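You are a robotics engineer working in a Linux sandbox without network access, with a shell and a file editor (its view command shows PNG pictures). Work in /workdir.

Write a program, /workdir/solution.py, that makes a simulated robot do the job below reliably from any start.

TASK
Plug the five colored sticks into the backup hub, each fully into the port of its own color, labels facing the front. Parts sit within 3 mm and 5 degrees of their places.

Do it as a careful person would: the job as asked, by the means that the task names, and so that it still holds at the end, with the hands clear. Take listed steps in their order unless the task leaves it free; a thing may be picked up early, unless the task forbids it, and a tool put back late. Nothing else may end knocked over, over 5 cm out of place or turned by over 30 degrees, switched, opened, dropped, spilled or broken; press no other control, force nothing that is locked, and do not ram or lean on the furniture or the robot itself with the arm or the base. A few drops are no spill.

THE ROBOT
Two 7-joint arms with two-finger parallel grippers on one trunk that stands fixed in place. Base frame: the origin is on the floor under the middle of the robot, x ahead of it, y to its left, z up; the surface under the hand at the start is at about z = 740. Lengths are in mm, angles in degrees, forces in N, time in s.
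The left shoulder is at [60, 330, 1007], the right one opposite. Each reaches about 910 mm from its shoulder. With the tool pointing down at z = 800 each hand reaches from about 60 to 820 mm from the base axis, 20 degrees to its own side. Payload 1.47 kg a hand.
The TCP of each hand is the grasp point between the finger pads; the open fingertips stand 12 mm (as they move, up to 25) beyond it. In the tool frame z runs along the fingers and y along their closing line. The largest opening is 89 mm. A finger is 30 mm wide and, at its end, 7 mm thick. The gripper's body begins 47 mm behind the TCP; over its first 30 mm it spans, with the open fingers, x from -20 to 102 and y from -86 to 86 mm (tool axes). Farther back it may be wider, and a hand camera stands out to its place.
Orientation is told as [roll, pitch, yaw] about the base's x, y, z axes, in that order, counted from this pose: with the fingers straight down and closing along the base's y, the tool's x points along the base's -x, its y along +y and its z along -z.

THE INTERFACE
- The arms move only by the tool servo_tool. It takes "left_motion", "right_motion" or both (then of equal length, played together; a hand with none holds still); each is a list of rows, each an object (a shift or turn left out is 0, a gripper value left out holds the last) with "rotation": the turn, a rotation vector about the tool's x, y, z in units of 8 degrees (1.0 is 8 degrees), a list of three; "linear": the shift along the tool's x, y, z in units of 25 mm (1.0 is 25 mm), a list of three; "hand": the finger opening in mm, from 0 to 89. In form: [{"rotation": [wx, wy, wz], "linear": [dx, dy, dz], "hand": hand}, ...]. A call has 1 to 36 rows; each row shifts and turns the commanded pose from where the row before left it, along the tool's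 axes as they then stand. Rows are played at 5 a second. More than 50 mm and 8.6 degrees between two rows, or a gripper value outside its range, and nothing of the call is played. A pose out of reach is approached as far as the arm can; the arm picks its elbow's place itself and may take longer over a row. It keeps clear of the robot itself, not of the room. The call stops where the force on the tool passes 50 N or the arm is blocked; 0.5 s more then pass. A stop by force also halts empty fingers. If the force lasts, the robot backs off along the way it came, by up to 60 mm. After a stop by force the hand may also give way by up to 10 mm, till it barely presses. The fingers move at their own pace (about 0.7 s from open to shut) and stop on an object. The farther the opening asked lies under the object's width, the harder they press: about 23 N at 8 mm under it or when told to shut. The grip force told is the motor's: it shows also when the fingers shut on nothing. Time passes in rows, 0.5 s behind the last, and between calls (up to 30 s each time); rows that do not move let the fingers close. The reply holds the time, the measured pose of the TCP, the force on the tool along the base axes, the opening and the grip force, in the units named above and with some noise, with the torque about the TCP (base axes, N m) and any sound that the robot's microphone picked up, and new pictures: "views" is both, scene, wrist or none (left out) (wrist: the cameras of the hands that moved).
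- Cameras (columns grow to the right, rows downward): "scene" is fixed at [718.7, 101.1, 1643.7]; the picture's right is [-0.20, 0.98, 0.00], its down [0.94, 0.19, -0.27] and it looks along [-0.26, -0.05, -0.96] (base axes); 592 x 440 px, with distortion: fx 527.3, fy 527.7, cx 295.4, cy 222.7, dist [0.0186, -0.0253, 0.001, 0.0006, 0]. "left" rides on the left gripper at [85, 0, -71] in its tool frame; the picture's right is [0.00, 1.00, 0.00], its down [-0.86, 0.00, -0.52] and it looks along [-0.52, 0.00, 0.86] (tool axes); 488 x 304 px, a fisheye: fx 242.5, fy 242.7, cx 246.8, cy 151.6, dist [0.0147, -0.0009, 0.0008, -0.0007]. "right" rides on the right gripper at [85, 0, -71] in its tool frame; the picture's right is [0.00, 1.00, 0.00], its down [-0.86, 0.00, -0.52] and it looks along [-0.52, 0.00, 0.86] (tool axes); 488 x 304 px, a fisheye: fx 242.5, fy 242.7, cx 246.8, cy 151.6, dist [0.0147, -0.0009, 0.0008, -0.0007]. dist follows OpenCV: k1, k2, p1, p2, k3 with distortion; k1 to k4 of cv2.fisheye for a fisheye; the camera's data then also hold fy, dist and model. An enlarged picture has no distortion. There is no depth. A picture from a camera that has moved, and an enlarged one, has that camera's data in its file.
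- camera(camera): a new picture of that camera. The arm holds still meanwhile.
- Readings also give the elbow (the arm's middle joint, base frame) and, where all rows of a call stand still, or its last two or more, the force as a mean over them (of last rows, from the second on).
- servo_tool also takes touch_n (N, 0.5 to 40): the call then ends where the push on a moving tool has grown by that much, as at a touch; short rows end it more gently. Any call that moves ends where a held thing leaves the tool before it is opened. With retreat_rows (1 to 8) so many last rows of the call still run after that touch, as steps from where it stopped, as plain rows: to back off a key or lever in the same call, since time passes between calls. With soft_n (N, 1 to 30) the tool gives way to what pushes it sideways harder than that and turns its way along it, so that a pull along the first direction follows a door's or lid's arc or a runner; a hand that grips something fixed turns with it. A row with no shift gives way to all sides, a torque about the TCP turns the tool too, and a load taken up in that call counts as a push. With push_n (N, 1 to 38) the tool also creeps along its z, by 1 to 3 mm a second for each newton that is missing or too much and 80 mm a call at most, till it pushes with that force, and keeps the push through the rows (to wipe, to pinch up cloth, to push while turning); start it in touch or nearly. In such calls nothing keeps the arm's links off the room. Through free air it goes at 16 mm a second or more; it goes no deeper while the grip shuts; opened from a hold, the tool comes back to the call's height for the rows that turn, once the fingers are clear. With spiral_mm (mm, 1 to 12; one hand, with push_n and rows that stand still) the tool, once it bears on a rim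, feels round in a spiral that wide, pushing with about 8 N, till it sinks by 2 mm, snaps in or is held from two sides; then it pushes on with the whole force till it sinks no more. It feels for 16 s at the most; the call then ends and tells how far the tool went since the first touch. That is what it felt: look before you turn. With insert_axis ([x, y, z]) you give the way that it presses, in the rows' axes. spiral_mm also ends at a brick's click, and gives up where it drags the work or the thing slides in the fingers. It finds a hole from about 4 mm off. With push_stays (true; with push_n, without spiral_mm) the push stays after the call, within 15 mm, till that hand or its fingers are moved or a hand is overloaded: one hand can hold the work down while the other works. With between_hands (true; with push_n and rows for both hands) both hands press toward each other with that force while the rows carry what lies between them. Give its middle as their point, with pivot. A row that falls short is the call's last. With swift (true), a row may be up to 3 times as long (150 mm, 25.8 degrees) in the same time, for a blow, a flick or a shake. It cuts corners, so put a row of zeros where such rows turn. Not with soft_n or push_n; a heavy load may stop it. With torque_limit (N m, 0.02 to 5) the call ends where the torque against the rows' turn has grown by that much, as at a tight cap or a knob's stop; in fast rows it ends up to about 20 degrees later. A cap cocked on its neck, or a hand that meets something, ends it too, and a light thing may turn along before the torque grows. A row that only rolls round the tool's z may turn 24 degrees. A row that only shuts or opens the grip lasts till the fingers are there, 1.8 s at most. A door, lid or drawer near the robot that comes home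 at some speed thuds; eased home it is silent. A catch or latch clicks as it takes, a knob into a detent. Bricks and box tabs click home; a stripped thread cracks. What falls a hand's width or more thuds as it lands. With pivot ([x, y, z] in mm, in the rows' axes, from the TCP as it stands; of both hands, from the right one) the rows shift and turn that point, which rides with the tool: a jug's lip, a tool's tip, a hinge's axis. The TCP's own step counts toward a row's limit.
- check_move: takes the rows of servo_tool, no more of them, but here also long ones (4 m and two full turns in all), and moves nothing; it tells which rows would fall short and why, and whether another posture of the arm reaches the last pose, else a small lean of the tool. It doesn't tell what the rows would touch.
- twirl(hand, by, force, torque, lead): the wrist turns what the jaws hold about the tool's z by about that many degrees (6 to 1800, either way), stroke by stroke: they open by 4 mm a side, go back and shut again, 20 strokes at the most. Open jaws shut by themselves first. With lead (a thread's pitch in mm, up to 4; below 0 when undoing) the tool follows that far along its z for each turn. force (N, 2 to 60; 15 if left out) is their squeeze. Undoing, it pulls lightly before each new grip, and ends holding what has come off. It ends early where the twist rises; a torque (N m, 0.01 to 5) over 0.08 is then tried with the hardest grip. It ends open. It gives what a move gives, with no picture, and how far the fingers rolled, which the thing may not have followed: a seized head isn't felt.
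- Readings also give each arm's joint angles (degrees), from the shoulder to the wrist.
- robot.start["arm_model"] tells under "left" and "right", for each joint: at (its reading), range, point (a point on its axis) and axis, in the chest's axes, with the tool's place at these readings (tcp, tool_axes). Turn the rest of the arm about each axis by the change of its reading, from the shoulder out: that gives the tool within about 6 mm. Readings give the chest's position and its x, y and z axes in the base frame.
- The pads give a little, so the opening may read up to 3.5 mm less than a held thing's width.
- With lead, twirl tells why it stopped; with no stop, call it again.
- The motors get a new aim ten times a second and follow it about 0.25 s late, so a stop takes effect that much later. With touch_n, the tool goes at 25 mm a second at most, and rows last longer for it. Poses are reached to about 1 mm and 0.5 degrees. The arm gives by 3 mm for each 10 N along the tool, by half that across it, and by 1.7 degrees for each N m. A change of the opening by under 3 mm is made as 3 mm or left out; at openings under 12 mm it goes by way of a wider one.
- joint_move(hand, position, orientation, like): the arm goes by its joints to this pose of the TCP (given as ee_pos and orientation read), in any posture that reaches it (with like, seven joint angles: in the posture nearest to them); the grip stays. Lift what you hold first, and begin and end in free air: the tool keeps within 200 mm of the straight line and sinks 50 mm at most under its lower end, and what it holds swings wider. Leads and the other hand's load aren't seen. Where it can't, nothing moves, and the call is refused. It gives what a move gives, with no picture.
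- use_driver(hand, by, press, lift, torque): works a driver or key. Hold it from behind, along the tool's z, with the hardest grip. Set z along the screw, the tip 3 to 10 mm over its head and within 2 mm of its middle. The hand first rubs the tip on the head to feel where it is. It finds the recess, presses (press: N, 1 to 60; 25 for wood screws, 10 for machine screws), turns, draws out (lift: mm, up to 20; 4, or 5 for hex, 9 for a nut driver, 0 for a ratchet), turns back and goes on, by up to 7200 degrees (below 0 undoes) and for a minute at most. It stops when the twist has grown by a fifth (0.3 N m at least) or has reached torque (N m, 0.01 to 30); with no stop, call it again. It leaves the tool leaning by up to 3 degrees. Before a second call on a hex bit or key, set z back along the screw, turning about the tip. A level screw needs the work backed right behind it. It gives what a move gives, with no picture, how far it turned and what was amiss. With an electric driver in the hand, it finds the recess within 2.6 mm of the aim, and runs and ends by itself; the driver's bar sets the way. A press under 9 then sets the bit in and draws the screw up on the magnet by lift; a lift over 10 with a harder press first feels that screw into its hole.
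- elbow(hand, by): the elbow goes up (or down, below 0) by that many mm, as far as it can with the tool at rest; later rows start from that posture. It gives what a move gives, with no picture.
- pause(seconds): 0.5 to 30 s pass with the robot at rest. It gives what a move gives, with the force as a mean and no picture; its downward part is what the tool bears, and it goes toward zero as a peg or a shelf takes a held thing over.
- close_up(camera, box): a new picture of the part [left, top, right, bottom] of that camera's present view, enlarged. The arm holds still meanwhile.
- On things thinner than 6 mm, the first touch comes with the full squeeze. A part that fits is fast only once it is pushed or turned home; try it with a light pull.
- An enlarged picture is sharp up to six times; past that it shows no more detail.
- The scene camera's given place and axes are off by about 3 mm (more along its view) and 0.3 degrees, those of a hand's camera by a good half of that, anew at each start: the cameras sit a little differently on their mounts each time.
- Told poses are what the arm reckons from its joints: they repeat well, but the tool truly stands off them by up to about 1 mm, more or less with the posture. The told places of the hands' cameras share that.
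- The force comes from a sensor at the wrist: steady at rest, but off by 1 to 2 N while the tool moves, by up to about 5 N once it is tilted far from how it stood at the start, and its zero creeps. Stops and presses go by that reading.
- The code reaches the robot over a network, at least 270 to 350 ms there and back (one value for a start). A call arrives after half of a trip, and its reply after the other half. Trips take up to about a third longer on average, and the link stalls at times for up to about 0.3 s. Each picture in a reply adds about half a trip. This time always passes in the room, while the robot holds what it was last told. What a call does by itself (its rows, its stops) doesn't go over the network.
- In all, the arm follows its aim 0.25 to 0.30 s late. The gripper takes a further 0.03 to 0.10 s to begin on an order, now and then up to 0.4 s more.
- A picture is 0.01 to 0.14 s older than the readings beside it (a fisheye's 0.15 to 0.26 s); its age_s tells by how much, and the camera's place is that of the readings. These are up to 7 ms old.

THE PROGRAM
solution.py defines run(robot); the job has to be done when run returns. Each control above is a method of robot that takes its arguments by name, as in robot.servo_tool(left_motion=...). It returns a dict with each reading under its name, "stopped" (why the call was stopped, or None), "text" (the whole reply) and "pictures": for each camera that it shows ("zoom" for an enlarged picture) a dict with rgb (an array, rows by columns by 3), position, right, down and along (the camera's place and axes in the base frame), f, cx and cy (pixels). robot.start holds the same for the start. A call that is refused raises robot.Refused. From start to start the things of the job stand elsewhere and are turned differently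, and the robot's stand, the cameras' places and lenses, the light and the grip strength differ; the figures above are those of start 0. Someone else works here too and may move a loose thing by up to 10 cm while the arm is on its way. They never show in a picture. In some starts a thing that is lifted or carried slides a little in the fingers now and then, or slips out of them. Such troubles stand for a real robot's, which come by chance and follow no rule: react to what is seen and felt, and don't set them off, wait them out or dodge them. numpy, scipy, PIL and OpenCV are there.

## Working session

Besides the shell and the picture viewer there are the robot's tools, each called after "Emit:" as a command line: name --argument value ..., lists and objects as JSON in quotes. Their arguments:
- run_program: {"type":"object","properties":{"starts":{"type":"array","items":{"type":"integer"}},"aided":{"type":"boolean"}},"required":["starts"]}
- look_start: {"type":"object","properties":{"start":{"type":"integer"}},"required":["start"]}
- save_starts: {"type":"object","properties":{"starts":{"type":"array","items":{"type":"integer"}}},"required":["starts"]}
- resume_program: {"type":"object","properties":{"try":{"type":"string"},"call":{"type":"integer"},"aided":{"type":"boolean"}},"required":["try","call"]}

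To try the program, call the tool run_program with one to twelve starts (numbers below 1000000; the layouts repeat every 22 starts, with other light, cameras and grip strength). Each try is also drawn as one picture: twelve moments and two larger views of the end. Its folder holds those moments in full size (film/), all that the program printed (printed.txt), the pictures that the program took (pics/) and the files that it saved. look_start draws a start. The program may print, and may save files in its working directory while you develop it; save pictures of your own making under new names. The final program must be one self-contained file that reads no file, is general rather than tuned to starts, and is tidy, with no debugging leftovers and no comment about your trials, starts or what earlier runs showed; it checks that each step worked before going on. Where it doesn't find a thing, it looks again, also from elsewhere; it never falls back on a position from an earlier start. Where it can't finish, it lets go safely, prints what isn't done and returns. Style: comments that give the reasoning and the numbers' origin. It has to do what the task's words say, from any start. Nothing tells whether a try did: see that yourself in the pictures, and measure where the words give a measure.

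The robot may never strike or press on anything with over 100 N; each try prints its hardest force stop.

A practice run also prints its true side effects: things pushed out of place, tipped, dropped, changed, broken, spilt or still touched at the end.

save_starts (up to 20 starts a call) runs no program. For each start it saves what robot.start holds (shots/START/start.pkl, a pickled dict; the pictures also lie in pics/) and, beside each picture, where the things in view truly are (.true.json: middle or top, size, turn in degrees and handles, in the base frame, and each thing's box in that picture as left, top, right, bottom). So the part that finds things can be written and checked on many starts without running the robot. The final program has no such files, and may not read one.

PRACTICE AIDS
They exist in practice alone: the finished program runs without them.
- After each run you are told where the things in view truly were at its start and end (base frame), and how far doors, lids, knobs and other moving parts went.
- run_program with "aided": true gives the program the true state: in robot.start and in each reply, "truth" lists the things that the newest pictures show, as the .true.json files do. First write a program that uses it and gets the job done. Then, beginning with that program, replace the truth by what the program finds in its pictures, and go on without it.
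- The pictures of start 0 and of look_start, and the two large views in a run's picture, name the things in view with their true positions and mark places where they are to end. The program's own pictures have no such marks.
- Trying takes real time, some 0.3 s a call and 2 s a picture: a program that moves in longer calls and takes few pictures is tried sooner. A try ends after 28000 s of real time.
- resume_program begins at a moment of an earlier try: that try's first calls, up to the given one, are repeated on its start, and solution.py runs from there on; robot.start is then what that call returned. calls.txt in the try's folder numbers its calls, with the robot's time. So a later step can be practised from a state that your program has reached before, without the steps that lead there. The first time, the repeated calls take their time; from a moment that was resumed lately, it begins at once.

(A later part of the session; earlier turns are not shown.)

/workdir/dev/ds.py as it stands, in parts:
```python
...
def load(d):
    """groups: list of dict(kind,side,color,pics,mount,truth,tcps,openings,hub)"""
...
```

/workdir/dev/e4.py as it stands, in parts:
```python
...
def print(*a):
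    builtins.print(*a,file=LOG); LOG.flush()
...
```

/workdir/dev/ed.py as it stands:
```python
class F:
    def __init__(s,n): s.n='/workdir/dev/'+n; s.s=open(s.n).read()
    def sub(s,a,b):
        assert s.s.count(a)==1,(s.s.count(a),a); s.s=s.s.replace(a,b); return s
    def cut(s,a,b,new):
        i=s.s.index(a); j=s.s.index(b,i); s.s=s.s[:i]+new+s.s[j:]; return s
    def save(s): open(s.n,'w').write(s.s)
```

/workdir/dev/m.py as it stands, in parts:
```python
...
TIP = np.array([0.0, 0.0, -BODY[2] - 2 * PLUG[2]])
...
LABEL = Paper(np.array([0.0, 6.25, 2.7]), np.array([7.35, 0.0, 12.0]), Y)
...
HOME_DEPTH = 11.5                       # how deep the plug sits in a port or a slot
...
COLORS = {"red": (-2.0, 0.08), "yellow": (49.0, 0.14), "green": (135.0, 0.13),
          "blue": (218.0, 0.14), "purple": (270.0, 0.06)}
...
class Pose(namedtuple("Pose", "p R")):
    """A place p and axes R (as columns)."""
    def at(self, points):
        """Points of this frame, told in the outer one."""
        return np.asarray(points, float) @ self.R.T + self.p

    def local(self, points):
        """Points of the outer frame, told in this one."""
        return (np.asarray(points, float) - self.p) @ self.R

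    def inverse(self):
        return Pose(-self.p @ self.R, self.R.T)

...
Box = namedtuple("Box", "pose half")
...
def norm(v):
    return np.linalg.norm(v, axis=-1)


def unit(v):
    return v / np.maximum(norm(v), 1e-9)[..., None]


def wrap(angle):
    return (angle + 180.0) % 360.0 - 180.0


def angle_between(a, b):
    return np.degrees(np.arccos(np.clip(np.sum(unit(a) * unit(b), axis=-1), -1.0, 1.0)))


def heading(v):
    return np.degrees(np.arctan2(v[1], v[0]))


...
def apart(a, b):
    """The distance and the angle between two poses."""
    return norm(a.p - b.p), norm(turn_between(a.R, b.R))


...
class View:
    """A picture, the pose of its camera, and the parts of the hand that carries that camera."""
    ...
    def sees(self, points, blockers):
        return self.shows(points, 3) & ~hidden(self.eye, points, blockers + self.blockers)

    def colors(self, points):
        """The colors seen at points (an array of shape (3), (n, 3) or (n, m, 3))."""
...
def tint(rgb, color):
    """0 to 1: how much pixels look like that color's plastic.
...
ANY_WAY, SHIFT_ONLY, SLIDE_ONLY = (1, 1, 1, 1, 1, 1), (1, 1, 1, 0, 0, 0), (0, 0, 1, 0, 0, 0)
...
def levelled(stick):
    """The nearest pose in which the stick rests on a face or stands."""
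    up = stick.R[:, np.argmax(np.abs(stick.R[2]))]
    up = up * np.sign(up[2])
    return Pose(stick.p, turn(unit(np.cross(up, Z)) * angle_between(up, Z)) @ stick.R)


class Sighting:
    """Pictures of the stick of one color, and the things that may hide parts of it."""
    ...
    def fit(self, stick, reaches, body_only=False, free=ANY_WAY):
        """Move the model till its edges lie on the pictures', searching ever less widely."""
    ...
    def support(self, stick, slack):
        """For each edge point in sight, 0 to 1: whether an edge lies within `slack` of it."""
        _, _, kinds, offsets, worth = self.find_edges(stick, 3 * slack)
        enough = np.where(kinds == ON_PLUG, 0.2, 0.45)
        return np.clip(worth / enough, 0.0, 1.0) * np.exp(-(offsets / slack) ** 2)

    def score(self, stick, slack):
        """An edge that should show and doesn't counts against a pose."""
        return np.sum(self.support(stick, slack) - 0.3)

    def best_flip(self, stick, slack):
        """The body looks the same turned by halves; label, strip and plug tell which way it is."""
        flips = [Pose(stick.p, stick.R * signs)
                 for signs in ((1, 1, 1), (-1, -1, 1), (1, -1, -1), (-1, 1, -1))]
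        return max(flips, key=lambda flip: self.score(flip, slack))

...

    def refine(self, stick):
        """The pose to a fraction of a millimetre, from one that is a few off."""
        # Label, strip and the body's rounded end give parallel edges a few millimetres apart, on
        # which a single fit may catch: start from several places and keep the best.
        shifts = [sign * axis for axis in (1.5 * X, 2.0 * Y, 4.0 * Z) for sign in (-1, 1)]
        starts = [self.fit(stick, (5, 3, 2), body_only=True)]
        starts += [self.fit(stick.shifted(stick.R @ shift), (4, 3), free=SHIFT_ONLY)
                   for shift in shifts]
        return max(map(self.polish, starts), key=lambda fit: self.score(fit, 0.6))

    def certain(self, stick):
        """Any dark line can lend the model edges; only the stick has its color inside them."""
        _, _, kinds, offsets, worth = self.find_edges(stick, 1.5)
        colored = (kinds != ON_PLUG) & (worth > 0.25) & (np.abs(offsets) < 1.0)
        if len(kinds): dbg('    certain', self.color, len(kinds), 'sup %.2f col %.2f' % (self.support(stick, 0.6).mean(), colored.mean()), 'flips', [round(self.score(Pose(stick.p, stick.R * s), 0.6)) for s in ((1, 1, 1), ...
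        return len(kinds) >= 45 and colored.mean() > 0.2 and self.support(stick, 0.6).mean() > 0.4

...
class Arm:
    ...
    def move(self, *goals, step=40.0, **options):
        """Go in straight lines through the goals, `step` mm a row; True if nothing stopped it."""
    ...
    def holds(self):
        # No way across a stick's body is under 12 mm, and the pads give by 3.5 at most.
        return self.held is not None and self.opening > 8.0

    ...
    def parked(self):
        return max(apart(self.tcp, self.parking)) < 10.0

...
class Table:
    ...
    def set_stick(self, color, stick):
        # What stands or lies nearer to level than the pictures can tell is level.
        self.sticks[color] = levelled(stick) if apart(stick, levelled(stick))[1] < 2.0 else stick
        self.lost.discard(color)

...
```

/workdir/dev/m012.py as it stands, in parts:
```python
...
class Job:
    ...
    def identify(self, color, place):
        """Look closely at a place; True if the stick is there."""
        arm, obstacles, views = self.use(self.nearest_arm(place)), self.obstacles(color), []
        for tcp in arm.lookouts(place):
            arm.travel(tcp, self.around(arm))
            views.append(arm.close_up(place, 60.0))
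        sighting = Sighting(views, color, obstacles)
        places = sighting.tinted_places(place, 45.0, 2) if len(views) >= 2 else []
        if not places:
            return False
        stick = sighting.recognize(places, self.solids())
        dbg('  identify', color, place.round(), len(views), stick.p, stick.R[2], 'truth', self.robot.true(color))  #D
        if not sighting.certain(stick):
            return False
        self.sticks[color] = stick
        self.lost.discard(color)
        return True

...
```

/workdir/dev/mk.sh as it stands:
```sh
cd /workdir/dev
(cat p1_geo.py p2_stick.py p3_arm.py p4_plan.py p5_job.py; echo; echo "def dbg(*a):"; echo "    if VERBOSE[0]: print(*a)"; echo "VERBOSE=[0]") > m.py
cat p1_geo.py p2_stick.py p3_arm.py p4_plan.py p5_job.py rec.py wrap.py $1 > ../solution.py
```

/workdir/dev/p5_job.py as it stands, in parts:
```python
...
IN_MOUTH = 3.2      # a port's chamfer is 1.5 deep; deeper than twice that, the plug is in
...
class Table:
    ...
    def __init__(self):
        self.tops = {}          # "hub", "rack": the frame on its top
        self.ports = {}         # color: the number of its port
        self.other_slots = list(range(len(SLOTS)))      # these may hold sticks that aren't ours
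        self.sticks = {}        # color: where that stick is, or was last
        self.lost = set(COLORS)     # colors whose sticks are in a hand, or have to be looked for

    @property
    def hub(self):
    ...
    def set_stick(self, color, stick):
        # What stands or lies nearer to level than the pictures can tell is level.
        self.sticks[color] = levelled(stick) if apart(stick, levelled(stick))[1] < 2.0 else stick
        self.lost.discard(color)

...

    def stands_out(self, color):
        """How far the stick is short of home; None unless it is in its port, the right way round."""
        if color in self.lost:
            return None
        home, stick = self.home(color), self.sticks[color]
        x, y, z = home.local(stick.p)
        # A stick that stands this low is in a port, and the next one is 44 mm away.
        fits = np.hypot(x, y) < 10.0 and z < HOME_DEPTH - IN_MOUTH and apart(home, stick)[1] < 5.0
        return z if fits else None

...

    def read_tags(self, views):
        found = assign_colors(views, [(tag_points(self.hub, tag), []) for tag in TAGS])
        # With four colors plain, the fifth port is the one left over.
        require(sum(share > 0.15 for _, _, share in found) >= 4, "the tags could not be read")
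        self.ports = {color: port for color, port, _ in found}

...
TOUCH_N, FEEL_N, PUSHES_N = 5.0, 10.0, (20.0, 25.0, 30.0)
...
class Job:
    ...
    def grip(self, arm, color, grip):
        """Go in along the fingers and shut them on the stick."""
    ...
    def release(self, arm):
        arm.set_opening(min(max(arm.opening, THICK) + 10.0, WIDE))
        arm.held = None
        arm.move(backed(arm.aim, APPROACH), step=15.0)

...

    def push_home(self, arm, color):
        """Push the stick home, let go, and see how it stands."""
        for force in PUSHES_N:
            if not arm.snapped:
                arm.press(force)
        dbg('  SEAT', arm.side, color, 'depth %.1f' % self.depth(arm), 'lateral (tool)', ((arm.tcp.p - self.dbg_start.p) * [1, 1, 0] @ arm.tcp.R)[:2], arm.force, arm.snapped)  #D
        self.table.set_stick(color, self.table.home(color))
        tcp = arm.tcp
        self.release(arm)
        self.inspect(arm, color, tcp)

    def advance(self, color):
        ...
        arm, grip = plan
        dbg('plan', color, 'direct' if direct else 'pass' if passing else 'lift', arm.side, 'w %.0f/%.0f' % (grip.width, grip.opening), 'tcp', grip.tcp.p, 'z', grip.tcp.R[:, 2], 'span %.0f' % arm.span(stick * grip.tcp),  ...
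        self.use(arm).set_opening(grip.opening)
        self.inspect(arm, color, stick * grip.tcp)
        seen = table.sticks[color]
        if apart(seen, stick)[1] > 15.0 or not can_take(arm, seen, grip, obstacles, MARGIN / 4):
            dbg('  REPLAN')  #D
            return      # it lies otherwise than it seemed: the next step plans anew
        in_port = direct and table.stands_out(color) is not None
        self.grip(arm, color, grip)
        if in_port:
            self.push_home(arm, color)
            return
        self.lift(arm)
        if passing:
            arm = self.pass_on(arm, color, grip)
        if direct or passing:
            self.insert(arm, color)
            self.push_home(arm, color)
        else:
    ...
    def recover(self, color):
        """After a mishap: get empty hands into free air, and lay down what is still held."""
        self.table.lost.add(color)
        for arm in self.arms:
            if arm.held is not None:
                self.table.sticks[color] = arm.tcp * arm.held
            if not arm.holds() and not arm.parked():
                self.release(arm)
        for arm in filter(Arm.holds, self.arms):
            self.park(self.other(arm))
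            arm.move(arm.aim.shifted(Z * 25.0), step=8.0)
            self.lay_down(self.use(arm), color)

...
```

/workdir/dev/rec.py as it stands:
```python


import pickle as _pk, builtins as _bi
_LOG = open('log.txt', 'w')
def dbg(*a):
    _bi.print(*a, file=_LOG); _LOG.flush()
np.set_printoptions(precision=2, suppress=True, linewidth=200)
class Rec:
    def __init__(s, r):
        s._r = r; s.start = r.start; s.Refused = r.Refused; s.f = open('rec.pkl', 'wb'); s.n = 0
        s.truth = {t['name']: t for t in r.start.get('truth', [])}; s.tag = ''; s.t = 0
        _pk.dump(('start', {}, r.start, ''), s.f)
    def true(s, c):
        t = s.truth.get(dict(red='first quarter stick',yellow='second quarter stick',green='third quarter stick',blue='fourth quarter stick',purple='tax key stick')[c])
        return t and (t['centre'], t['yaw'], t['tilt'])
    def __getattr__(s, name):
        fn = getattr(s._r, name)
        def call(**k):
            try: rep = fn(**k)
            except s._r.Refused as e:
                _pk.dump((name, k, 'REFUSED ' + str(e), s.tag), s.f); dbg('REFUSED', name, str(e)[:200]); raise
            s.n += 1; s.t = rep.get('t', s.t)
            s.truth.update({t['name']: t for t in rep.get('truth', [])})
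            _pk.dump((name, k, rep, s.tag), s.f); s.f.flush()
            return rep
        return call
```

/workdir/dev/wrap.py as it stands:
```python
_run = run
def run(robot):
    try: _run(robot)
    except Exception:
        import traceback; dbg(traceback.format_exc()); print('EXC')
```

```bash
cd /workdir/dev; python3 - <<'E'
from ed import F
f=F('p5_job.py')
f.sub('''        self.lost = set(COLORS)     # colors whose sticks are in a hand, or have to be looked for
''','''        self.lost = set(COLORS)     # colors whose sticks are in a hand, or have to be looked for
        self.snapped = set()        # colors whose plugs were heard to snap in
''')
f.cut('''    def stands_out(self, color):''','''    def read_tags''','''    def in_port(self, color):
        """Whether the stick's plug is in its port, the right way round, if not yet home."""
        if color in self.lost:
            return False
        home, stick = self.home(color), self.sticks[color]
        x, y, z = home.local(stick.p)
        # A stick that stands this low is in a port, and the next one is 44 mm away.
        return np.hypot(x, y) < 10.0 and z < HOME_DEPTH - IN_MOUTH and apart(home, stick)[1] < 12.0

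    def seated(self, color):
        if not self.in_port(color):
            return False
        home, stick = self.home(color), self.sticks[color]
        # Short of the snap a stick stands 2 to 4.5 mm out. The pictures tell its height to about
        # 1 mm and its turn to about 1 degree, which comes off the task's 5.
        slack = 2.3 if color in self.snapped else 1.0
        return stick.p[2] - home.p[2] < slack and apart(home, stick)[1] < 4.0

''')
f.sub('''        in_port = direct and table.stands_out(color) is not None
        self.grip(arm, color, grip)
        if in_port:
''','''        in_port = direct and table.in_port(color)
        self.grip(arm, color, grip)
        if in_port:
            self.straighten(arm, color)
''')
f.sub('''    def push_home(self, arm, color):
''','''    def straighten(self, arm, color):
        """Set a stick that is part way in its port upright, about its tip: askew, it jams."""
        stick, axes = arm.tcp * arm.held, self.table.home(color).R
        upright = Pose(stick.at(TIP) - axes @ TIP, axes)
        arm.move(upright * stick.inverse() * arm.aim, step=1.5, touch_n=FEEL_N)

    def push_home(self, arm, color):
''')
f.sub('''        self.table.set_stick(color, self.table.home(color))
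        tcp = arm.tcp
''','''        if arm.snapped:
            self.table.snapped.add(color)
        self.table.set_stick(color, self.table.home(color))
        tcp = arm.tcp
''')
f.sub('''            if not arm.holds() and not arm.parked():
                self.release(arm)
''','''            if not arm.holds():
                arm.held = None
                if not arm.parked():
                    self.release(arm)
''')
f.save()
E
sleep 500; cat /tmp/t29.log
```

```text
018_start23 21
018_start22 27
018_start24 27
018_start26 34
018_start27 21
018_start3 12
018_start28 25
018_start31 18
018_start30 27
018_start33 18
018_start32 27
015_start15 15
015_start16 15
015_start17 15
018_start7 30
015_start18 15
015_start19 15
015_start20 15
015_start21 15
015_start8 15
016_start4 23
016_start2 25
```

```bash
cd /workdir/dev; sleep 200; sh mk.sh; cat > t31.py <<'E'
import pickle,glob,numpy as np,sys
from m import *
from multiprocessing import Pool
B=lambda bs:[Box(Pose(p,R),h) for p,R,h in bs]
def level_fit(s,st,reaches):
    st=levelled(st); return s.fit(st,reaches,free=(1,1,1,*(np.abs(st.R[2])>.5)))
def one(f):
    rows=[]
    for c in pickle.load(open(f,'rb')):
        s=Sighting([View(p,Pose(*q),B(b)) for p,q,b in c['views']],c['color'],B(c['blockers'])); st=Pose(*c['stick']); fit=Pose(*c['fit']); t=c['truth']
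        if norm(fit.at([0,0,-6])-t['centre'])>8: continue
        a=level_fit(s,fit,(3,2,1.5,1)); b=level_fit(s,s.fit(st,(4,3),free=SHIFT_ONLY),(3,2,1.5,1)); b=s.best_flip(b,.6)
        lv=max((a,b),key=lambda x:s.score(x,.6))
        off=lambda x:apart(x,levelled(x))[1]
        rows.append(dict(run=c['run'],t=c['t'],who=c['who'],color=c['color'],tt=t['tilt'],c=t['centre'],free=s.score(fit,.6),lev=s.score(lv,.6),off=off(fit),ef=fit.at([0,0,-6])-t['centre'],el=lv.at([0,0,-6])-t['centre'],n=len(s.support(fit,.6)),src='a' if lv is a else 'b',ab=s.score(b,.6)-s.score(a,.6)))
    return rows
if __name__=='__main__':
    with Pool(2) as p: rows=sum(p.map(one,sorted(glob.glob('/tmp/rp/*/refines.pkl')),1),[])
    pickle.dump(rows,open('/tmp/t31.pkl','wb')); print(len(rows))
E
OMP_NUM_THREADS=1 OPENBLAS_NUM_THREADS=1 timeout 370 python3 t31.py; tail -5 /tmp/t29.log
```

```text
506
016_start4 23
016_start2 25
016_start6 25
016_start5 27
016_start9 26
```

```bash
cd /workdir/dev; cat > t32.py <<'E'
import pickle,numpy as np
np.set_printoptions(precision=1,suppress=True,linewidth=200)
R=pickle.load(open('/tmp/t31.pkl','rb'))
lev=[r for r in R if r['tt'] in(0,90) and r['c'][2]<810]; oth=[r for r in R if not(r['tt'] in(0,90) and r['c'][2]<810)]
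def show(r): print(r['run'],r['t'],r['who'],r['color'],r['c'],'tt',r['tt'],'off %.1f free %.0f lead %.1f'%(r['off'],r['free'],r['free']-r['lev']),'ef',r['ef'],'el',r['el'],r['src'],'%.1f'%r['ab'])
print('LEVEL truth, by lead'); [show(r) for r in sorted(lev,key=lambda r:r['lev']-r['free'])[:10]]
print('LEVEL truth, by off'); [show(r) for r in sorted(lev,key=lambda r:-r['off'])[:16]]
print('other'); [show(r) for r in sorted(oth,key=lambda r:r['free']-r['lev']) if r['off']>1.5 and r['free']-r['lev']<15]
for name,sel in (('upright',lambda r:r['tt']==0),('lying',lambda r:r['tt']==90)):
    for k in('ef','el'):
        e=np.array([r[k] for r in lev if sel(r)]); print(name,k,len(e),np.round(e.mean(0),2).tolist(),np.round(e.std(0),2).tolist(),np.abs(e).max(0))
E
python3 t32.py
```

```text
LEVEL truth, by lead
018_start22 758.5 look_over yellow [584.0, 6.0, 794.0] tt 0 off 0.7 free 106 lead 11.5 ef [-0.1 -0.1 -0.4] el [-0.4 -0.1 -0.4] a -1.0
016_start6 712.1 look_over purple [534.0, 38.0, 793.0] tt 0 off 0.1 free 92 lead 9.5 ef [-0.1 -0.3  0. ] el [-0.  -0.3  0. ] a -1.4
018_start26 849.7 look_over yellow [584.0, 6.0, 794.0] tt 0 off 0.6 free 95 lead 8.3 ef [-0.1 -0.   0. ] el [-0.4 -0.  -0.1] b 0.9
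016_start5 261.0 recognize red [654.0, -24.0, 750.0] tt 90 off 1.3 free 55 lead 8.0 ef [ 2.2 -0.2  0.1] el [ 2.1 -0.4 -0. ] b 0.8
018_start7 392.8 inspect green [737.0, 9.0, 770.0] tt 90 off 3.2 free 49 lead 7.8 ef [-0.3 -0.7  0.1] el [-0.2 -0.7  0.1] b 1.3
018_start7 365.6 recognize green [737.0, 9.0, 770.0] tt 90 off 4.4 free 58 lead 6.7 ef [-0.1 -0.8 -0.3] el [-0.1 -0.8 -0.3] b 0.2
015_start21 361.1 look_over purple [584.0, 88.0, 793.0] tt 0 off 0.5 free 92 lead 6.1 ef [0.5 0.2 0.4] el [0.4 0.2 0.3] b 2.3
015_start18 354.1 look_over yellow [584.0, -44.0, 794.0] tt 0 off 0.7 free 98 lead 5.9 ef [0.3 0.1 0. ] el [ 0.   0.1 -0.1] a -0.4
018_start28 167.2 recognize yellow [608.0, -75.0, 746.0] tt 90 off 5.5 free 57 lead 5.9 ef [-1.  -0.3  0.4] el [-1.  -0.7  0.2] b 0.2
018_start7 268.9 inspect red [584.0, -188.0, 794.0] tt 0 off 1.4 free 49 lead 5.8 ef [ 0.7 -0.6 -0.9] el [ 0.9 -1.  -0.9] a -0.3
LEVEL truth, by off
018_start7 490.5 recognize green [737.0, 9.0, 770.0] tt 90 off 37.1 free 47 lead -7.8 ef [ 0.5 -1.2  1.9] el [-0.  -0.5 -0. ] a -0.2
018_start7 518.1 inspect green [737.0, 9.0, 770.0] tt 90 off 36.6 free 32 lead 2.2 ef [ 0.4 -1.5  1.8] el [-0.2 -0.9 -0.3] b 0.0
018_start7 431.3 inspect green [737.0, 9.0, 770.0] tt 90 off 12.5 free 24 lead 4.4 ef [ 0.3 -1.1  1.5] el [ 0.1 -1.1  0.1] b 5.4
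018_start26 494.0 inspect blue [730.0, 6.0, 781.0] tt 0 off 6.5 free 23 lead 0.1 ef [1.9 2.9 1. ] el [0.  0.3 0.6] a -0.0
018_start7 450.4 inspect green [737.0, 9.0, 770.0] tt 90 off 6.3 free 33 lead 2.7 ef [-0.4 -1.9 -1.5] el [-0.2 -1.5 -0.8] a -0.4
016_start5 206.2 inspect red [660.0, -23.0, 750.0] tt 90 off 5.7 free 36 lead -2.1 ef [ 1.4 -0.8 -1.1] el [ 1.9 -1.  -1.2] b 0.0
018_start28 167.2 recognize yellow [608.0, -75.0, 746.0] tt 90 off 5.5 free 57 lead 5.9 ef [-1.  -0.3  0.4] el [-1.  -0.7  0.2] b 0.2
018_start28 250.8 recognize yellow [377.0, 0.0, 746.0] tt 90 off 5.1 free 75 lead 4.7 ef [-0.2 -0.4  0.1] el [-0.3 -0.3  0.3] b 1.1
018_start7 365.6 recognize green [737.0, 9.0, 770.0] tt 90 off 4.4 free 58 lead 6.7 ef [-0.1 -0.8 -0.3] el [-0.1 -0.8 -0.3] b 0.2
016_start6 200.7 recognize red [402.0, -1.0, 746.0] tt 90 off 3.4 free 62 lead 3.7 ef [-0.9 -1.1  0.4] el [-0.9 -1.1  0.5] b 1.2
018_start28 283.6 inspect yellow [377.0, 0.0, 746.0] tt 90 off 3.3 free 43 lead -0.8 ef [ 0.5 -0.4  0.3] el [ 0.5 -0.4  0.3] b 0.5
018_start7 392.8 inspect green [737.0, 9.0, 770.0] tt 90 off 3.2 free 49 lead 7.8 ef [-0.3 -0.7  0.1] el [-0.2 -0.7  0.1] b 1.3
018_start7 410.8 inspect green [737.0, 9.0, 770.0] tt 90 off 3.0 free 30 lead 1.6 ef [-0.  -0.7  0.7] el [-0.2 -0.8  0.4] b 0.3
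018_start22 448.3 recognize green [502.0, 23.0, 746.0] tt 90 off 2.8 free 78 lead 2.6 ef [-0.6 -0.4  0.2] el [-0.6 -0.3  0.3] b 0.5
018_start24 196.7 recognize red [385.0, 0.0, 746.0] tt 90 off 2.8 free 93 lead 3.1 ef [-0.6 -0.7  0.5] el [-0.5 -0.8  0.5] a -0.1
016_start6 223.2 inspect red [402.0, -1.0, 746.0] tt 90 off 2.5 free 45 lead 0.4 ef [-0.7  0.2  0.1] el [-0.7  0.2  0.1] b 0.2
other
018_start26 768.4 recognize blue [583.0, 93.0, 796.0] tt 3 off 3.0 free 70 lead 12.3 ef [ 0.2 -0.8 -0.2] el [ 0.2 -1.3 -0.3] b 2.3
018_start26 814.9 inspect blue [583.0, 93.0, 794.0] tt 3 off 2.5 free 52 lead 13.1 ef [-0.3  0.4 -0.5] el [-0.1 -0.1 -0.8] b 0.2
upright ef 350 [0.08, -0.28, -0.11] [0.6, 0.55, 0.58] [1.9 2.9 1.7]
upright el 350 [0.04, -0.29, -0.11] [0.6, 0.52, 0.59] [1.9 1.6 1.7]
lying ef 96 [-0.06, -0.46, 0.13] [0.7, 0.55, 0.54] [2.2 1.9 1.9]
lying el 96 [-0.06, -0.46, 0.06] [0.71, 0.53, 0.45] [2.1 1.7 1.8]
```

```bash
cd /workdir/dev; python3 - <<'E'
from ed import F
f=F('p2_stick.py')
f.sub('''    def refine(self, stick):
''','''    def fit_level(self, stick):
        stick = levelled(stick)
        about_vertical = np.abs(stick.R[2]).round()
        fit = self.fit(stick, (4, 3, 2, 1.5, 1), free=(1, 1, 1, *about_vertical))
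        return self.best_flip(fit, 0.6)

    def refine(self, stick):
''')
f.sub('''        return max(map(self.polish, starts), key=lambda fit: self.score(fit, 0.6))
''','''
        def score(fit):
            return self.score(fit, 0.6)
        best = max(map(self.polish, starts), key=score)
        # Most sticks stand or lie level. Grain and shadows lend a leaning model up to 4 points
        # a picture, so it has to win by more than that.
        level = max(map(self.fit_level, (best, stick)), key=score)
        return best if score(best) - score(level) > 4.5 * len(self.views) else level
''')
f.save()
f=F('p5_job.py')
f.sub('''        # What stands or lies nearer to level than the pictures can tell is level.
        self.sticks[color] = levelled(stick) if apart(stick, levelled(stick))[1] < 2.0 else stick
''','''        self.sticks[color] = stick
''').save()
E
sh mk.sh; cat > t33.py <<'E'
import pickle,glob,numpy as np,sys
from m import *
from multiprocessing import Pool
np.set_printoptions(precision=1,suppress=True,linewidth=200)
B=lambda bs:[Box(Pose(p,R),h) for p,R,h in bs]
def one(f):
    rows=[]
    for c in pickle.load(open(f,'rb')):
        s=Sighting([View(p,Pose(*q),B(b)) for p,q,b in c['views']],c['color'],B(c['blockers'])); st=Pose(*c['stick']); old=Pose(*c['fit']); t=c['truth']
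        if norm(old.at([0,0,-6])-t['centre'])>8 or c['who']=='look_over': continue
        if t['tilt']==0 and abs(t['centre'][2]-794)<1.5: continue
        fit=s.refine(st); e=fit.at([0,0,-6])-t['centre']; tilt=angle_between(fit.R[:,2],Z)
        yaw=wrap(heading(fit.R[:,0])-t['yaw']) if t['tilt']==0 else 0
        bad=norm(e)>2.2 or abs(tilt-t['tilt'])>2.5 or abs(yaw)>2.5 or not s.certain(fit) or apart(old,fit)[1]>10
        if bad: print(c['run'],c['t'],c['who'],c['color'],t['centre'],e,'tilt %.1f/%d yaw %.1f'%(tilt,t['tilt'],yaw),'vs old %.1f'%apart(old,fit)[1],s.certain(fit),flush=True)
        rows.append(bad)
    return rows
if __name__=='__main__':
    with Pool(2) as p: rows=sum(p.map(one,sorted(glob.glob('/tmp/rp/*/refines.pkl')),1),[])
    print(len(rows),sum(rows))
E
OMP_NUM_THREADS=1 OPENBLAS_NUM_THREADS=1 timeout 570 python3 t33.py
```

```text
015_start16 248.1 inspect blue [584.0, -56.0, 794.0] [-0.5  1.5 -1.6] tilt 0.0/1 yaw 0.0 vs old 0.8 True
016_start5 126.3 recognize red [670.0, 56.0, 750.0] [ 1.  -1.1  1.8] tilt 90.0/90 yaw 0.0 vs old 0.9 True
016_start5 206.2 inspect red [660.0, -23.0, 750.0] [ 1.9 -1.  -1.2] tilt 90.0/90 yaw 0.0 vs old 5.7 True
016_start5 428.5 inspect red [584.0, 12.0, 794.0] [ 3.  -0.3 -0.7] tilt 0.0/1 yaw 0.0 vs old 1.0 True
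016_start5 436.4 inspect yellow [730.0, -26.0, 781.0] [ 1.8 -1.6  0.2] tilt 0.0/0 yaw -0.0 vs old 0.7 True
016_start5 477.1 inspect yellow [584.0, 56.0, 794.0] [ 3.4 -0.2 -0.7] tilt 0.0/1 yaw 0.0 vs old 0.8 True
018_start22 294.6 recognize green [702.0, 154.0, 792.0] [0.3 0.2 0.7] tilt 0.0/0 yaw -3.1 vs old 0.4 True
018_start26 768.4 recognize blue [583.0, 93.0, 796.0] [ 0.2 -1.3 -0.3] tilt 0.0/3 yaw 0.0 vs old 3.0 True
018_start31 218.1 inspect yellow [390.0, -4.0, 822.0] [-0.6 -2.   1.8] tilt 52.7/52 yaw 0.0 vs old 0.0 True
018_start7 392.8 inspect green [737.0, 9.0, 770.0] [-0.2 -0.7  0.1] tilt 90.0/90 yaw 0.0 vs old 176.9 True
018_start7 410.8 inspect green [737.0, 9.0, 770.0] [-0.2 -0.8  0.4] tilt 90.0/90 yaw 0.0 vs old 179.6 True
018_start7 431.3 inspect green [737.0, 9.0, 770.0] [ 0.1 -1.1  0.1] tilt 90.0/90 yaw 0.0 vs old 168.4 True
018_start7 490.5 recognize green [737.0, 9.0, 770.0] [-0.  -0.5 -0. ] tilt 90.0/90 yaw 0.0 vs old 37.1 True
018_start7 518.1 inspect green [737.0, 9.0, 770.0] [-0.2 -0.9 -0.3] tilt 90.0/90 yaw 0.0 vs old 36.6 True
307 14
```

```bash
cd /workdir/dev; cat > t34.py <<'E'
import pickle,glob,numpy as np,sys
from m import *
np.set_printoptions(precision=2,suppress=True,linewidth=200)
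B=lambda bs:[Box(Pose(p,R),h) for p,R,h in bs]
AREA=LABEL.middle+np.array(list(product(np.linspace(-.7,.7,5),[0],np.linspace(-.85,.85,9))))*LABEL.half
def area(s,st):
    out=[]
    for v in s.views:
        P=st.at(AREA); ok=v.sees(P+st.R[:,1],s.blockers)&(unit(v.eye-P)@st.R[:,1]>0.3)
        out.append((tint(v.colors(P),s.color)*ok).mean())
    return np.array(out)
rows=[]
for f in sorted(glob.glob('/tmp/rp/*/refines.pkl')):
    for c in pickle.load(open(f,'rb')):
        s=Sighting([View(p,Pose(*q),B(b)) for p,q,b in c['views']],c['color'],B(c['blockers'])); st=Pose(*c['fit']); t=c['truth']
        if norm(st.at([0,0,-6])-t['centre'])>8: continue
        o=Pose(st.p,st.R*(-1,-1,1))
        lead=s.score(st,.6)-s.score(o,.6); a,b=area(s,st).sum(),area(s,o).sum()
        rows.append((lead,a,b,c['run'],c['t'],c['who'],c['color'],t['centre'],t['tilt'],round(st.R[2,1],1)))
p=lambda r:print('lead %.1f own %.2f other %.2f'%r[:3],*r[3:])
print('by lead'); [p(r) for r in sorted(rows)[:14]]
print('by own-other'); [p(r) for r in sorted(rows,key=lambda r:r[2]-r[1])[:12]]
for k in (0,6,12,20): print(k,np.sort([r[0]+k*(r[2]-r[1]) for r in rows])[:14])
E
OMP_NUM_THREADS=1 python3 t34.py
```

```text
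by lead
lead -4.9 own 1.66 other 0.00 016_start7 401.3 inspect red [753.0, -53.0, 770.0] 90 1.0
lead -4.7 own 1.54 other 0.00 016_start7 392.3 inspect red [753.0, -53.0, 770.0] 90 1.0
lead 0.0 own 0.00 other 0.77 018_start7 410.8 inspect green [737.0, 9.0, 770.0] 90 -1.0
lead 0.3 own 0.74 other 0.00 018_start7 431.3 inspect green [737.0, 9.0, 770.0] 90 1.0
lead 2.3 own 0.81 other 0.00 018_start7 392.8 inspect green [737.0, 9.0, 770.0] 90 1.0
lead 3.1 own 0.00 other 0.38 016_start5 279.1 inspect red [654.0, -24.0, 750.0] 90 -0.0
lead 4.1 own 0.00 other 0.68 016_start5 206.2 inspect red [660.0, -23.0, 750.0] 90 -0.1
lead 5.2 own 0.00 other 0.98 018_start32 520.2 inspect blue [400.0, -89.0, 750.0] 90 -0.0
lead 5.5 own 0.00 other 1.43 018_start7 450.4 inspect green [737.0, 9.0, 770.0] 90 -1.0
lead 6.3 own 0.00 other 1.07 018_start28 283.6 inspect yellow [377.0, 0.0, 746.0] 90 -1.0
lead 6.6 own 0.00 other 0.69 016_start5 358.4 inspect red [407.0, 0.0, 750.0] 90 -0.0
lead 7.2 own 0.00 other 1.00 018_start32 453.9 inspect blue [404.0, -81.0, 750.0] 90 -0.0
lead 7.4 own 0.00 other 1.00 018_start28 449.3 inspect yellow [428.0, -45.0, 750.0] 90 -0.0
lead 7.4 own 0.00 other 0.89 018_start32 610.3 inspect blue [445.0, 127.0, 750.0] 90 -0.0
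by own-other
lead -4.9 own 1.66 other 0.00 016_start7 401.3 inspect red [753.0, -53.0, 770.0] 90 1.0
lead -4.7 own 1.54 other 0.00 016_start7 392.3 inspect red [753.0, -53.0, 770.0] 90 1.0
lead 2.3 own 0.81 other 0.00 018_start7 392.8 inspect green [737.0, 9.0, 770.0] 90 1.0
lead 0.3 own 0.74 other 0.00 018_start7 431.3 inspect green [737.0, 9.0, 770.0] 90 1.0
lead 41.4 own 0.01 other 0.00 016_start4 298.1 recognize red [450.0, -75.0, 746.0] 90 1.0
lead 9.8 own 0.01 other 0.00 018_start32 393.3 inspect blue [380.0, -1.0, 750.0] 90 -0.0
lead 25.8 own 0.00 other 0.00 016_start4 150.4 inspect red [614.0, -159.0, 746.0] 90 1.0
lead 17.2 own 0.00 other 0.00 018_start24 430.3 inspect green [605.0, 90.0, 750.0] 90 -0.0
lead 24.8 own 0.00 other 0.00 015_start15 176.2 inspect green [730.0, 126.0, 781.0] 0 -0.0
lead 30.2 own 0.00 other 0.00 015_start15 271.4 inspect purple [730.0, 0.0, 781.0] 0 0.0
lead 13.5 own 0.00 other 0.00 015_start16 160.4 inspect green [730.0, 26.0, 781.0] 0 0.0
lead 29.9 own 0.00 other 0.00 015_start16 255.0 inspect purple [730.0, -100.0, 781.0] 0 0.0
0 [-4.89 -4.71  0.01  0.29  2.33  3.09  4.06  5.22  5.47  6.33  6.63  7.18  7.42  7.43]
6 [-14.87 -13.98  -4.16  -2.54   4.66   5.39   7.7    8.16   8.59   9.72   9.79  10.76  11.08  11.64]
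12 [-24.86 -23.24  -8.61  -7.41   7.68   7.7    8.59   9.31   9.68   9.79  12.25  12.5   13.48  13.64]
20 [-38.18 -35.6  -14.54 -13.9    7.7    8.59   9.64   9.79  10.74  12.5   13.48  13.64  13.89  14.17]
```

```bash
cd /workdir/dev; ls; wc -l p*.py; cat p2_stick.py
```

```text
anom.py
calls.py
cam.py
data_0.pkl
data_2.pkl
data_29.pkl
data_3.pkl
data_4.pkl
data_5.pkl
data_7.pkl
data_9.pkl
dig.py
drop.py
ds.py
e1.py
e2.py
e3.py
e4.py
e5.py
e6.py
ed.py
fallen0.pkl
fallen1.pkl
joints.py
lib0.py
m.py
m012.py
mk.sh
p1_geo.py
p2_stick.py
p3_arm.py
p4_plan.py
p5_job.py
rec.py
recs.py
replay.py
sheet.py
t1.py
t10.py
t11.py
t12.py
t13.py
t14.py
t15.py
t2.py
t20.py
t21.py
t22.py
t23.py
t24.py
t25.py
t26.py
t27.py
t28.py
t29.py
t3.py
t30.py
t31.py
t32.py
t33.py
t34.py
t4.py
t5.py
t6.py
t7.py
t8.py
t9.py
t_hub.py
tu.py
wrap.py
x1.py
x_elbow.py
  391 p1_geo.py
  253 p2_stick.py
  253 p3_arm.py
  139 p4_plan.py
  632 p5_job.py
 1668 total


# ---------------------------------------------------------------------------------------
# Finding a stick, however it stands or lies
# ---------------------------------------------------------------------------------------
def tint(rgb, color):
    """0 to 1: how much pixels look like that color's plastic.

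    The plastic's saturation is over 0.5, in glare about 0.25.
    """
    hue, pale = COLORS[color]
    r, g, b = np.moveaxis(rgb, -1, 0)
    chroma = (r - (g + b) / 2 + 0.866j * (g - b)) / (np.maximum(np.maximum(r, g), b) + 8.0)
    chroma = chroma * np.exp(-1j * np.radians(hue))
    return np.clip((chroma.real - 1.1 * np.abs(chroma.imag) - pale) / (0.1 + pale), 0.0, 1.0)


def stick_sized_spots(points, amount, step, count):
    """Places on a grid where an amount is gathered in a spot of a stick's size, best first."""
    # The wooden floor passes for red and yellow, but it has no end: take off what is all around.
    near, around = (gaussian_filter(amount, blur / step, mode="constant") for blur in (8.0, 30.0))
    density = near - 2.0 * around
    places = []
    while len(places) < count and density.max() > 0.007:
        # The label parts the color in two; the middle of both parts is the stick's.
        spot = norm(points - points[np.unravel_index(np.argmax(density), density.shape)]) < 42.0
        places.append(np.average(points[spot], axis=0, weights=amount[spot] + 1e-9))
        density[spot] = 0.0
    return places


def newly_tinted(before, now, color):
    """Places where the scene camera sees a color that it did not see there before."""
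    points = plane_grid(level_pose(*WORK_MIDDLE, RACK_Z, 0.0), np.add(WORK_HALF, 40.0), 2.0)
    old, new = (tint(view.colors(points), color) * view.shows(points) for view in (before, now))
    return stick_sized_spots(points, np.maximum(new - maximum_filter(old, 3), 0.0), 2.0, 2)


ON_PLUG, ON_BODY, ON_PAPER = range(3)
Edges = namedtuple("Edges", "point way first_face second_face out radius kind")


def edge_model():
    """Points along the stick's edges, in its frame.

    An edge shows where just one of its two faces is turned to the camera; a paper's edge
    has one face only. `out` points away from the plastic.
    """
    def spread(half):
        count = max(3, round(half / 2))
        return (np.arange(count) + 0.5) / count * 2 - 1

    rows = []
    parts = ((0 * Z, BODY, ROUNDING, ON_BODY), (TIP + Z * PLUG[2], PLUG, 0 * Z, ON_PLUG))
    for (middle, half, radii, kind), i, a, b in product(parts, range(3), (-1, 1), (-1, 1)):
        way, first, second = np.roll(np.eye(3), -i, axis=0) * [[1], [a], [b]]
        core = half - radii[i]
        for t in spread(core[i]):
            point = middle + (way * t + first + second) * core
            if kind == ON_BODY or point[2] < -BODY[2] - 1:
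                rows.append((point, way, first, second, first + second, radii[i], kind))
    for middle, half, face in (LABEL, STRIP):
        for (i, j), side in product(permutations(np.flatnonzero(half)), (-1, 1)):
            way, outward = np.eye(3)[i], side * np.eye(3)[j]
            rows += [(middle + (way * t + outward) * half, way, face, 0 * Z, -outward, 0, ON_PAPER)
                     for t in spread(half[i])]
    return Edges(*(np.array(column, float) for column in zip(*rows)))


ALL_EDGES = edge_model()
# Along and about which of its own axes a fit may move the stick.
ANY_WAY, SHIFT_ONLY, SLIDE_ONLY = (1, 1, 1, 1, 1, 1), (1, 1, 1, 0, 0, 0), (0, 0, 1, 0, 0, 0)
# The edges that run from one broad face to the other.
CROSS_EDGES = Edges(*(column[ALL_EDGES.way[:, 1] != 0] for column in ALL_EDGES))


def first_guesses():
    """Axes from which a fit will reach any pose: upright, leaning and lying, flat or on edge."""
    guesses = [turn(Z * yaw) for yaw in (0, 45, 90, 135)]
    for tilt, yaws in ((45, range(0, 360, 45)), (90, range(0, 180, 30))):
        guesses += [turn(Z * yaw) @ turn(X * tilt) @ turn(Z * roll)
                    for yaw in yaws for roll in (0, 90)]
    return guesses


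def levelled(stick):
    """The nearest pose in which the stick rests on a face or stands."""
    up = stick.R[:, np.argmax(np.abs(stick.R[2]))]
    up = up * np.sign(up[2])
    return Pose(stick.p, turn(unit(np.cross(up, Z)) * angle_between(up, Z)) @ stick.R)


class Sighting:
    """Pictures of the stick of one color, and the things that may hide parts of it."""

    def __init__(self, views, color, blockers, edges=ALL_EDGES):
        self.views, self.color, self.blockers, self.edges = views, color, blockers, edges

    def profiles(self, view, stick, offsets):
        """Places, normals and kinds of the edge points in sight, and the colors across them."""
        edges = self.edges
        rays = unit(stick.local(view.eye) - edges.point)
        a, b = np.sum(rays * edges.first_face, axis=1), np.sum(rays * edges.second_face, axis=1)
        normals = unit(np.cross(edges.way, rays))
        normals *= np.sign(np.sum(normals * edges.out, axis=1))[:, None]
        points = stick.at(edges.point + normals * edges.radius[:, None])
        seen = np.where(edges.kind == ON_PAPER, a > 0.3, (a > 0) != (b > 0))
        seen &= (edges.kind != ON_PLUG) | ~hidden(view.eye, points, [Box(stick, BODY)])
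        # An edge that rests on something must not count as hidden by it.
        seen[seen] = view.sees((points + 2.0 * rays @ stick.R.T)[seen], self.blockers)
        points, ways, normals = points[seen], edges.way[seen] @ stick.R.T, normals[seen] @ stick.R.T
        lines = points[:, None] + offsets[:, None] * normals[:, None]
        colors = np.mean([view.colors(lines + t * ways[:, None]) for t in (-0.7, 0, 0.7)], axis=0)
        return points, normals, edges.kind[seen], colors

    def find_edges(self, stick, reach):
        """Places, normals and kinds, how far off the best edge within reach lies, and its worth."""
        steps = np.arange(-10, 11)
        step = reach / 10
        side = int(np.ceil(max(1.6, reach / 3) / step))     # samples that tell each side's tint
        offsets = step * np.arange(-10 - side, 11 + side)
        points, normals, kinds, colors = (np.concatenate(parts) for parts in zip(
            *(self.profiles(view, stick, offsets) for view in self.views)))
        at = steps + 10 + side
        root = np.sqrt(colors + 4.0)
        before, slope, after = (norm(root[:, k + 1] - root[:, k - 1]) / (2 * min(step, 0.25))
                                for k in (at - 1, at, at + 1))
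        sums = np.pad(np.cumsum(tint(colors, self.color), axis=1), ((0, 0), (1, 0))) / side
        inside, outside = sums[:, at] - sums[:, at - side], sums[:, at + side + 1] - sums[:, at + 1]
        # Glare and mirrored wood can grey the plastic, so a plain edge still counts for a little.
        # But paper never has the stick's color, while the rim of a glare on its back may.
        plain = 0.2 * (1.0 - outside * (kinds[:, None] == ON_PAPER))
        worth = np.maximum(plain + 0.8 * (inside - outside), 0.0)
        worth[kinds == ON_PLUG] = 0.25
        worth *= slope / (slope + 2.0) * (slope >= np.maximum(before, after))
        best = np.argmax(worth * np.exp(-(steps / 10) ** 2), axis=1)
        a, b, c, worth = (m[np.arange(len(best)), best] for m in (before, slope, after, worth))
        share = np.clip(0.5 * (a - c) / np.minimum(a - 2 * b + c, -1e-6), -0.5, 0.5)
        return points, normals, kinds, (steps[best] + share) * step, worth

    def fit(self, stick, reaches, body_only=False, free=ANY_WAY):
        """Move the model till its edges lie on the pictures', searching ever less widely."""
        for reach in reaches:
            points, normals, kinds, offsets, worth = self.find_edges(stick, reach)
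            if body_only:
                worth = worth * (kinds == ON_BODY)
            # A turn is measured by how far it moves a point 15 mm from the middle.
            normals = normals @ stick.R
            rows = np.hstack([normals, np.cross(stick.local(points), normals) / 15.0]) * free
            change = np.zeros(6)
            for scale in (1.0, 0.4, 0.2):
                weights = worth / (1 + ((rows @ change - offsets) / (scale * reach)) ** 2)
                change = np.linalg.solve(rows.T @ (rows * weights[:, None]) + 0.05 * np.eye(6),
                                         rows.T @ (weights * offsets))
            stick = stick * Pose(change[:3], turn(np.degrees(change[3:] / 15.0)))
        return stick

    def support(self, stick, slack):
        """For each edge point in sight, 0 to 1: whether an edge lies within `slack` of it."""
        _, _, kinds, offsets, worth = self.find_edges(stick, 3 * slack)
        enough = np.where(kinds == ON_PLUG, 0.2, 0.45)
        return np.clip(worth / enough, 0.0, 1.0) * np.exp(-(offsets / slack) ** 2)

    def score(self, stick, slack):
        """An edge that should show and doesn't counts against a pose."""
        return np.sum(self.support(stick, slack) - 0.3)

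    def best_flip(self, stick, slack):
        """The body looks the same turned by halves; label, strip and plug tell which way it is."""
        flips = [Pose(stick.p, stick.R * signs)
                 for signs in ((1, 1, 1), (-1, -1, 1), (1, -1, -1), (-1, 1, -1))]
        return max(flips, key=lambda flip: self.score(flip, slack))

    def polish(self, stick):
        return self.best_flip(self.fit(self.best_flip(stick, 1.2), (3, 2, 1.5, 1)), 0.6)

    def fit_level(self, stick):
        stick = levelled(stick)
        about_vertical = np.abs(stick.R[2]).round()
        fit = self.fit(stick, (4, 3, 2, 1.5, 1), free=(1, 1, 1, *about_vertical))
        return self.best_flip(fit, 0.6)

    def refine(self, stick):
        """The pose to a fraction of a millimetre, from one that is a few off."""
        # Label, strip and the body's rounded end give parallel edges a few millimetres apart, on
        # which a single fit may catch: start from several places and keep the best.
        shifts = [sign * axis for axis in (1.5 * X, 2.0 * Y, 4.0 * Z) for sign in (-1, 1)]
        starts = [self.fit(stick, (5, 3, 2), body_only=True)]
        starts += [self.fit(stick.shifted(stick.R @ shift), (4, 3), free=SHIFT_ONLY)
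                   for shift in shifts]

        def score(fit):
            return self.score(fit, 0.6)
        best = max(map(self.polish, starts), key=score)
        # Most sticks stand or lie level. Grain and shadows lend a leaning model up to 4 points
        # a picture, so it has to win by more than that.
        level = max(map(self.fit_level, (best, stick)), key=score)
        return best if score(best) - score(level) > 4.5 * len(self.views) else level

    def certain(self, stick):
        """Any dark line can lend the model edges; only the stick has its color inside them."""
        _, _, kinds, offsets, worth = self.find_edges(stick, 1.5)
        colored = (kinds != ON_PLUG) & (worth > 0.25) & (np.abs(offsets) < 1.0)
        if len(kinds): dbg('    certain', self.color, len(kinds), 'sup %.2f col %.2f' % (self.support(stick, 0.6).mean(), colored.mean()), 'flips', [round(self.score(Pose(stick.p, stick.R * s), 0.6)) for s in ((1, 1, 1), (-1, -1, 1), (1, -1, -1), (-1, 1, -1))])  #D
        return len(kinds) >= 45 and colored.mean() > 0.2 and self.support(stick, 0.6).mean() > 0.4

    def recognize(self, places, solids):
        """The likeliest pose near any of the places, with no idea of the stick's turn."""
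        def best(sticks, slack, count):
            def rated(stick):
                # A stick is not inside the table, the hub or the rack; a tag looks as if it were.
                middles = stick.at(np.vstack([np.diag(BODY), -np.diag(BODY)]))
                sunk = -min(box_distance(box, middles).min() for box in solids)
                return self.score(stick, slack) - 10.0 * max(0.0, sunk - 2.0 - slack)
            return sorted(sticks, key=rated, reverse=True)[:count]

        found = []
        for place in places:
            rough = best([self.fit(Pose(place, axes), (12, 8, 6, 4), body_only=True)
                          for axes in first_guesses()], 1.2, 4)
            # The label's edge can pass for the body's end, and dark sides leave the roll in doubt.
            rough += [self.fit(levelled(stick).shifted(stick.R[:, 2] * by), (6, 4, 3), True)
                      for stick in rough for by in (-13.0, 0.0, 13.0)]
            found += [self.polish(self.fit(stick, (5, 3, 2), True)) for stick in best(rough, 1.2, 6)]
        return self.refine(best(found, 0.6, 1)[0])

    def tinted_places(self, middle, reach, count):
        """Places where the most room has the stick's color from all sides, best first."""
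        step = 4.0
        points = np.stack([plane_grid(level_pose(*middle[:2], z, 0.0), (reach, reach), step)
                           for z in np.arange(TABLE_Z + 3, HUB_Z + 60, step)])
        tints = np.array([[tint(view.colors(layer), self.color) for layer in points]
                          for view in self.views])
        some = tints.max(axis=0) > 0.3
        seen = np.array([view.sees(points[some], self.blockers) for view in self.views])
        volume = np.zeros(some.shape)
        volume[some] = ((tints[:, some] * seen).sum(axis=0) / np.maximum(seen.sum(axis=0), 2)) ** 3
        return stick_sized_spots(points, volume, step, count)


def slide_in_fingers(view, color, stick):
    """How far a stick held by its faces has slid from where it should be; None if unclear.

    The camera looks in between the pads. They mirror the stick's color, so only its ends and
    the ends of its strip are used. They tell a slide; a stick that has turned fits none.
    """
    sighting = Sighting([view], color, [], CROSS_EDGES)
    guess = max((stick.shifted(-stick.R[:, 2] * slide) for slide in np.arange(-6.0, 29.0, 0.5)),
                key=lambda guess: sighting.score(guess, 0.8))
    slid = sighting.fit(guess, (1.2, 1.0), free=SLIDE_ONLY)
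    support = sighting.support(slid, 0.8)
    dbg('    fingers', color, 'slid %.1f' % -stick.local(slid.p)[2], 'n', len(support), 'mean %.2f' % support.mean())  #D
    return -stick.local(slid.p)[2] if len(support) and support.mean() > 0.3 else None
```

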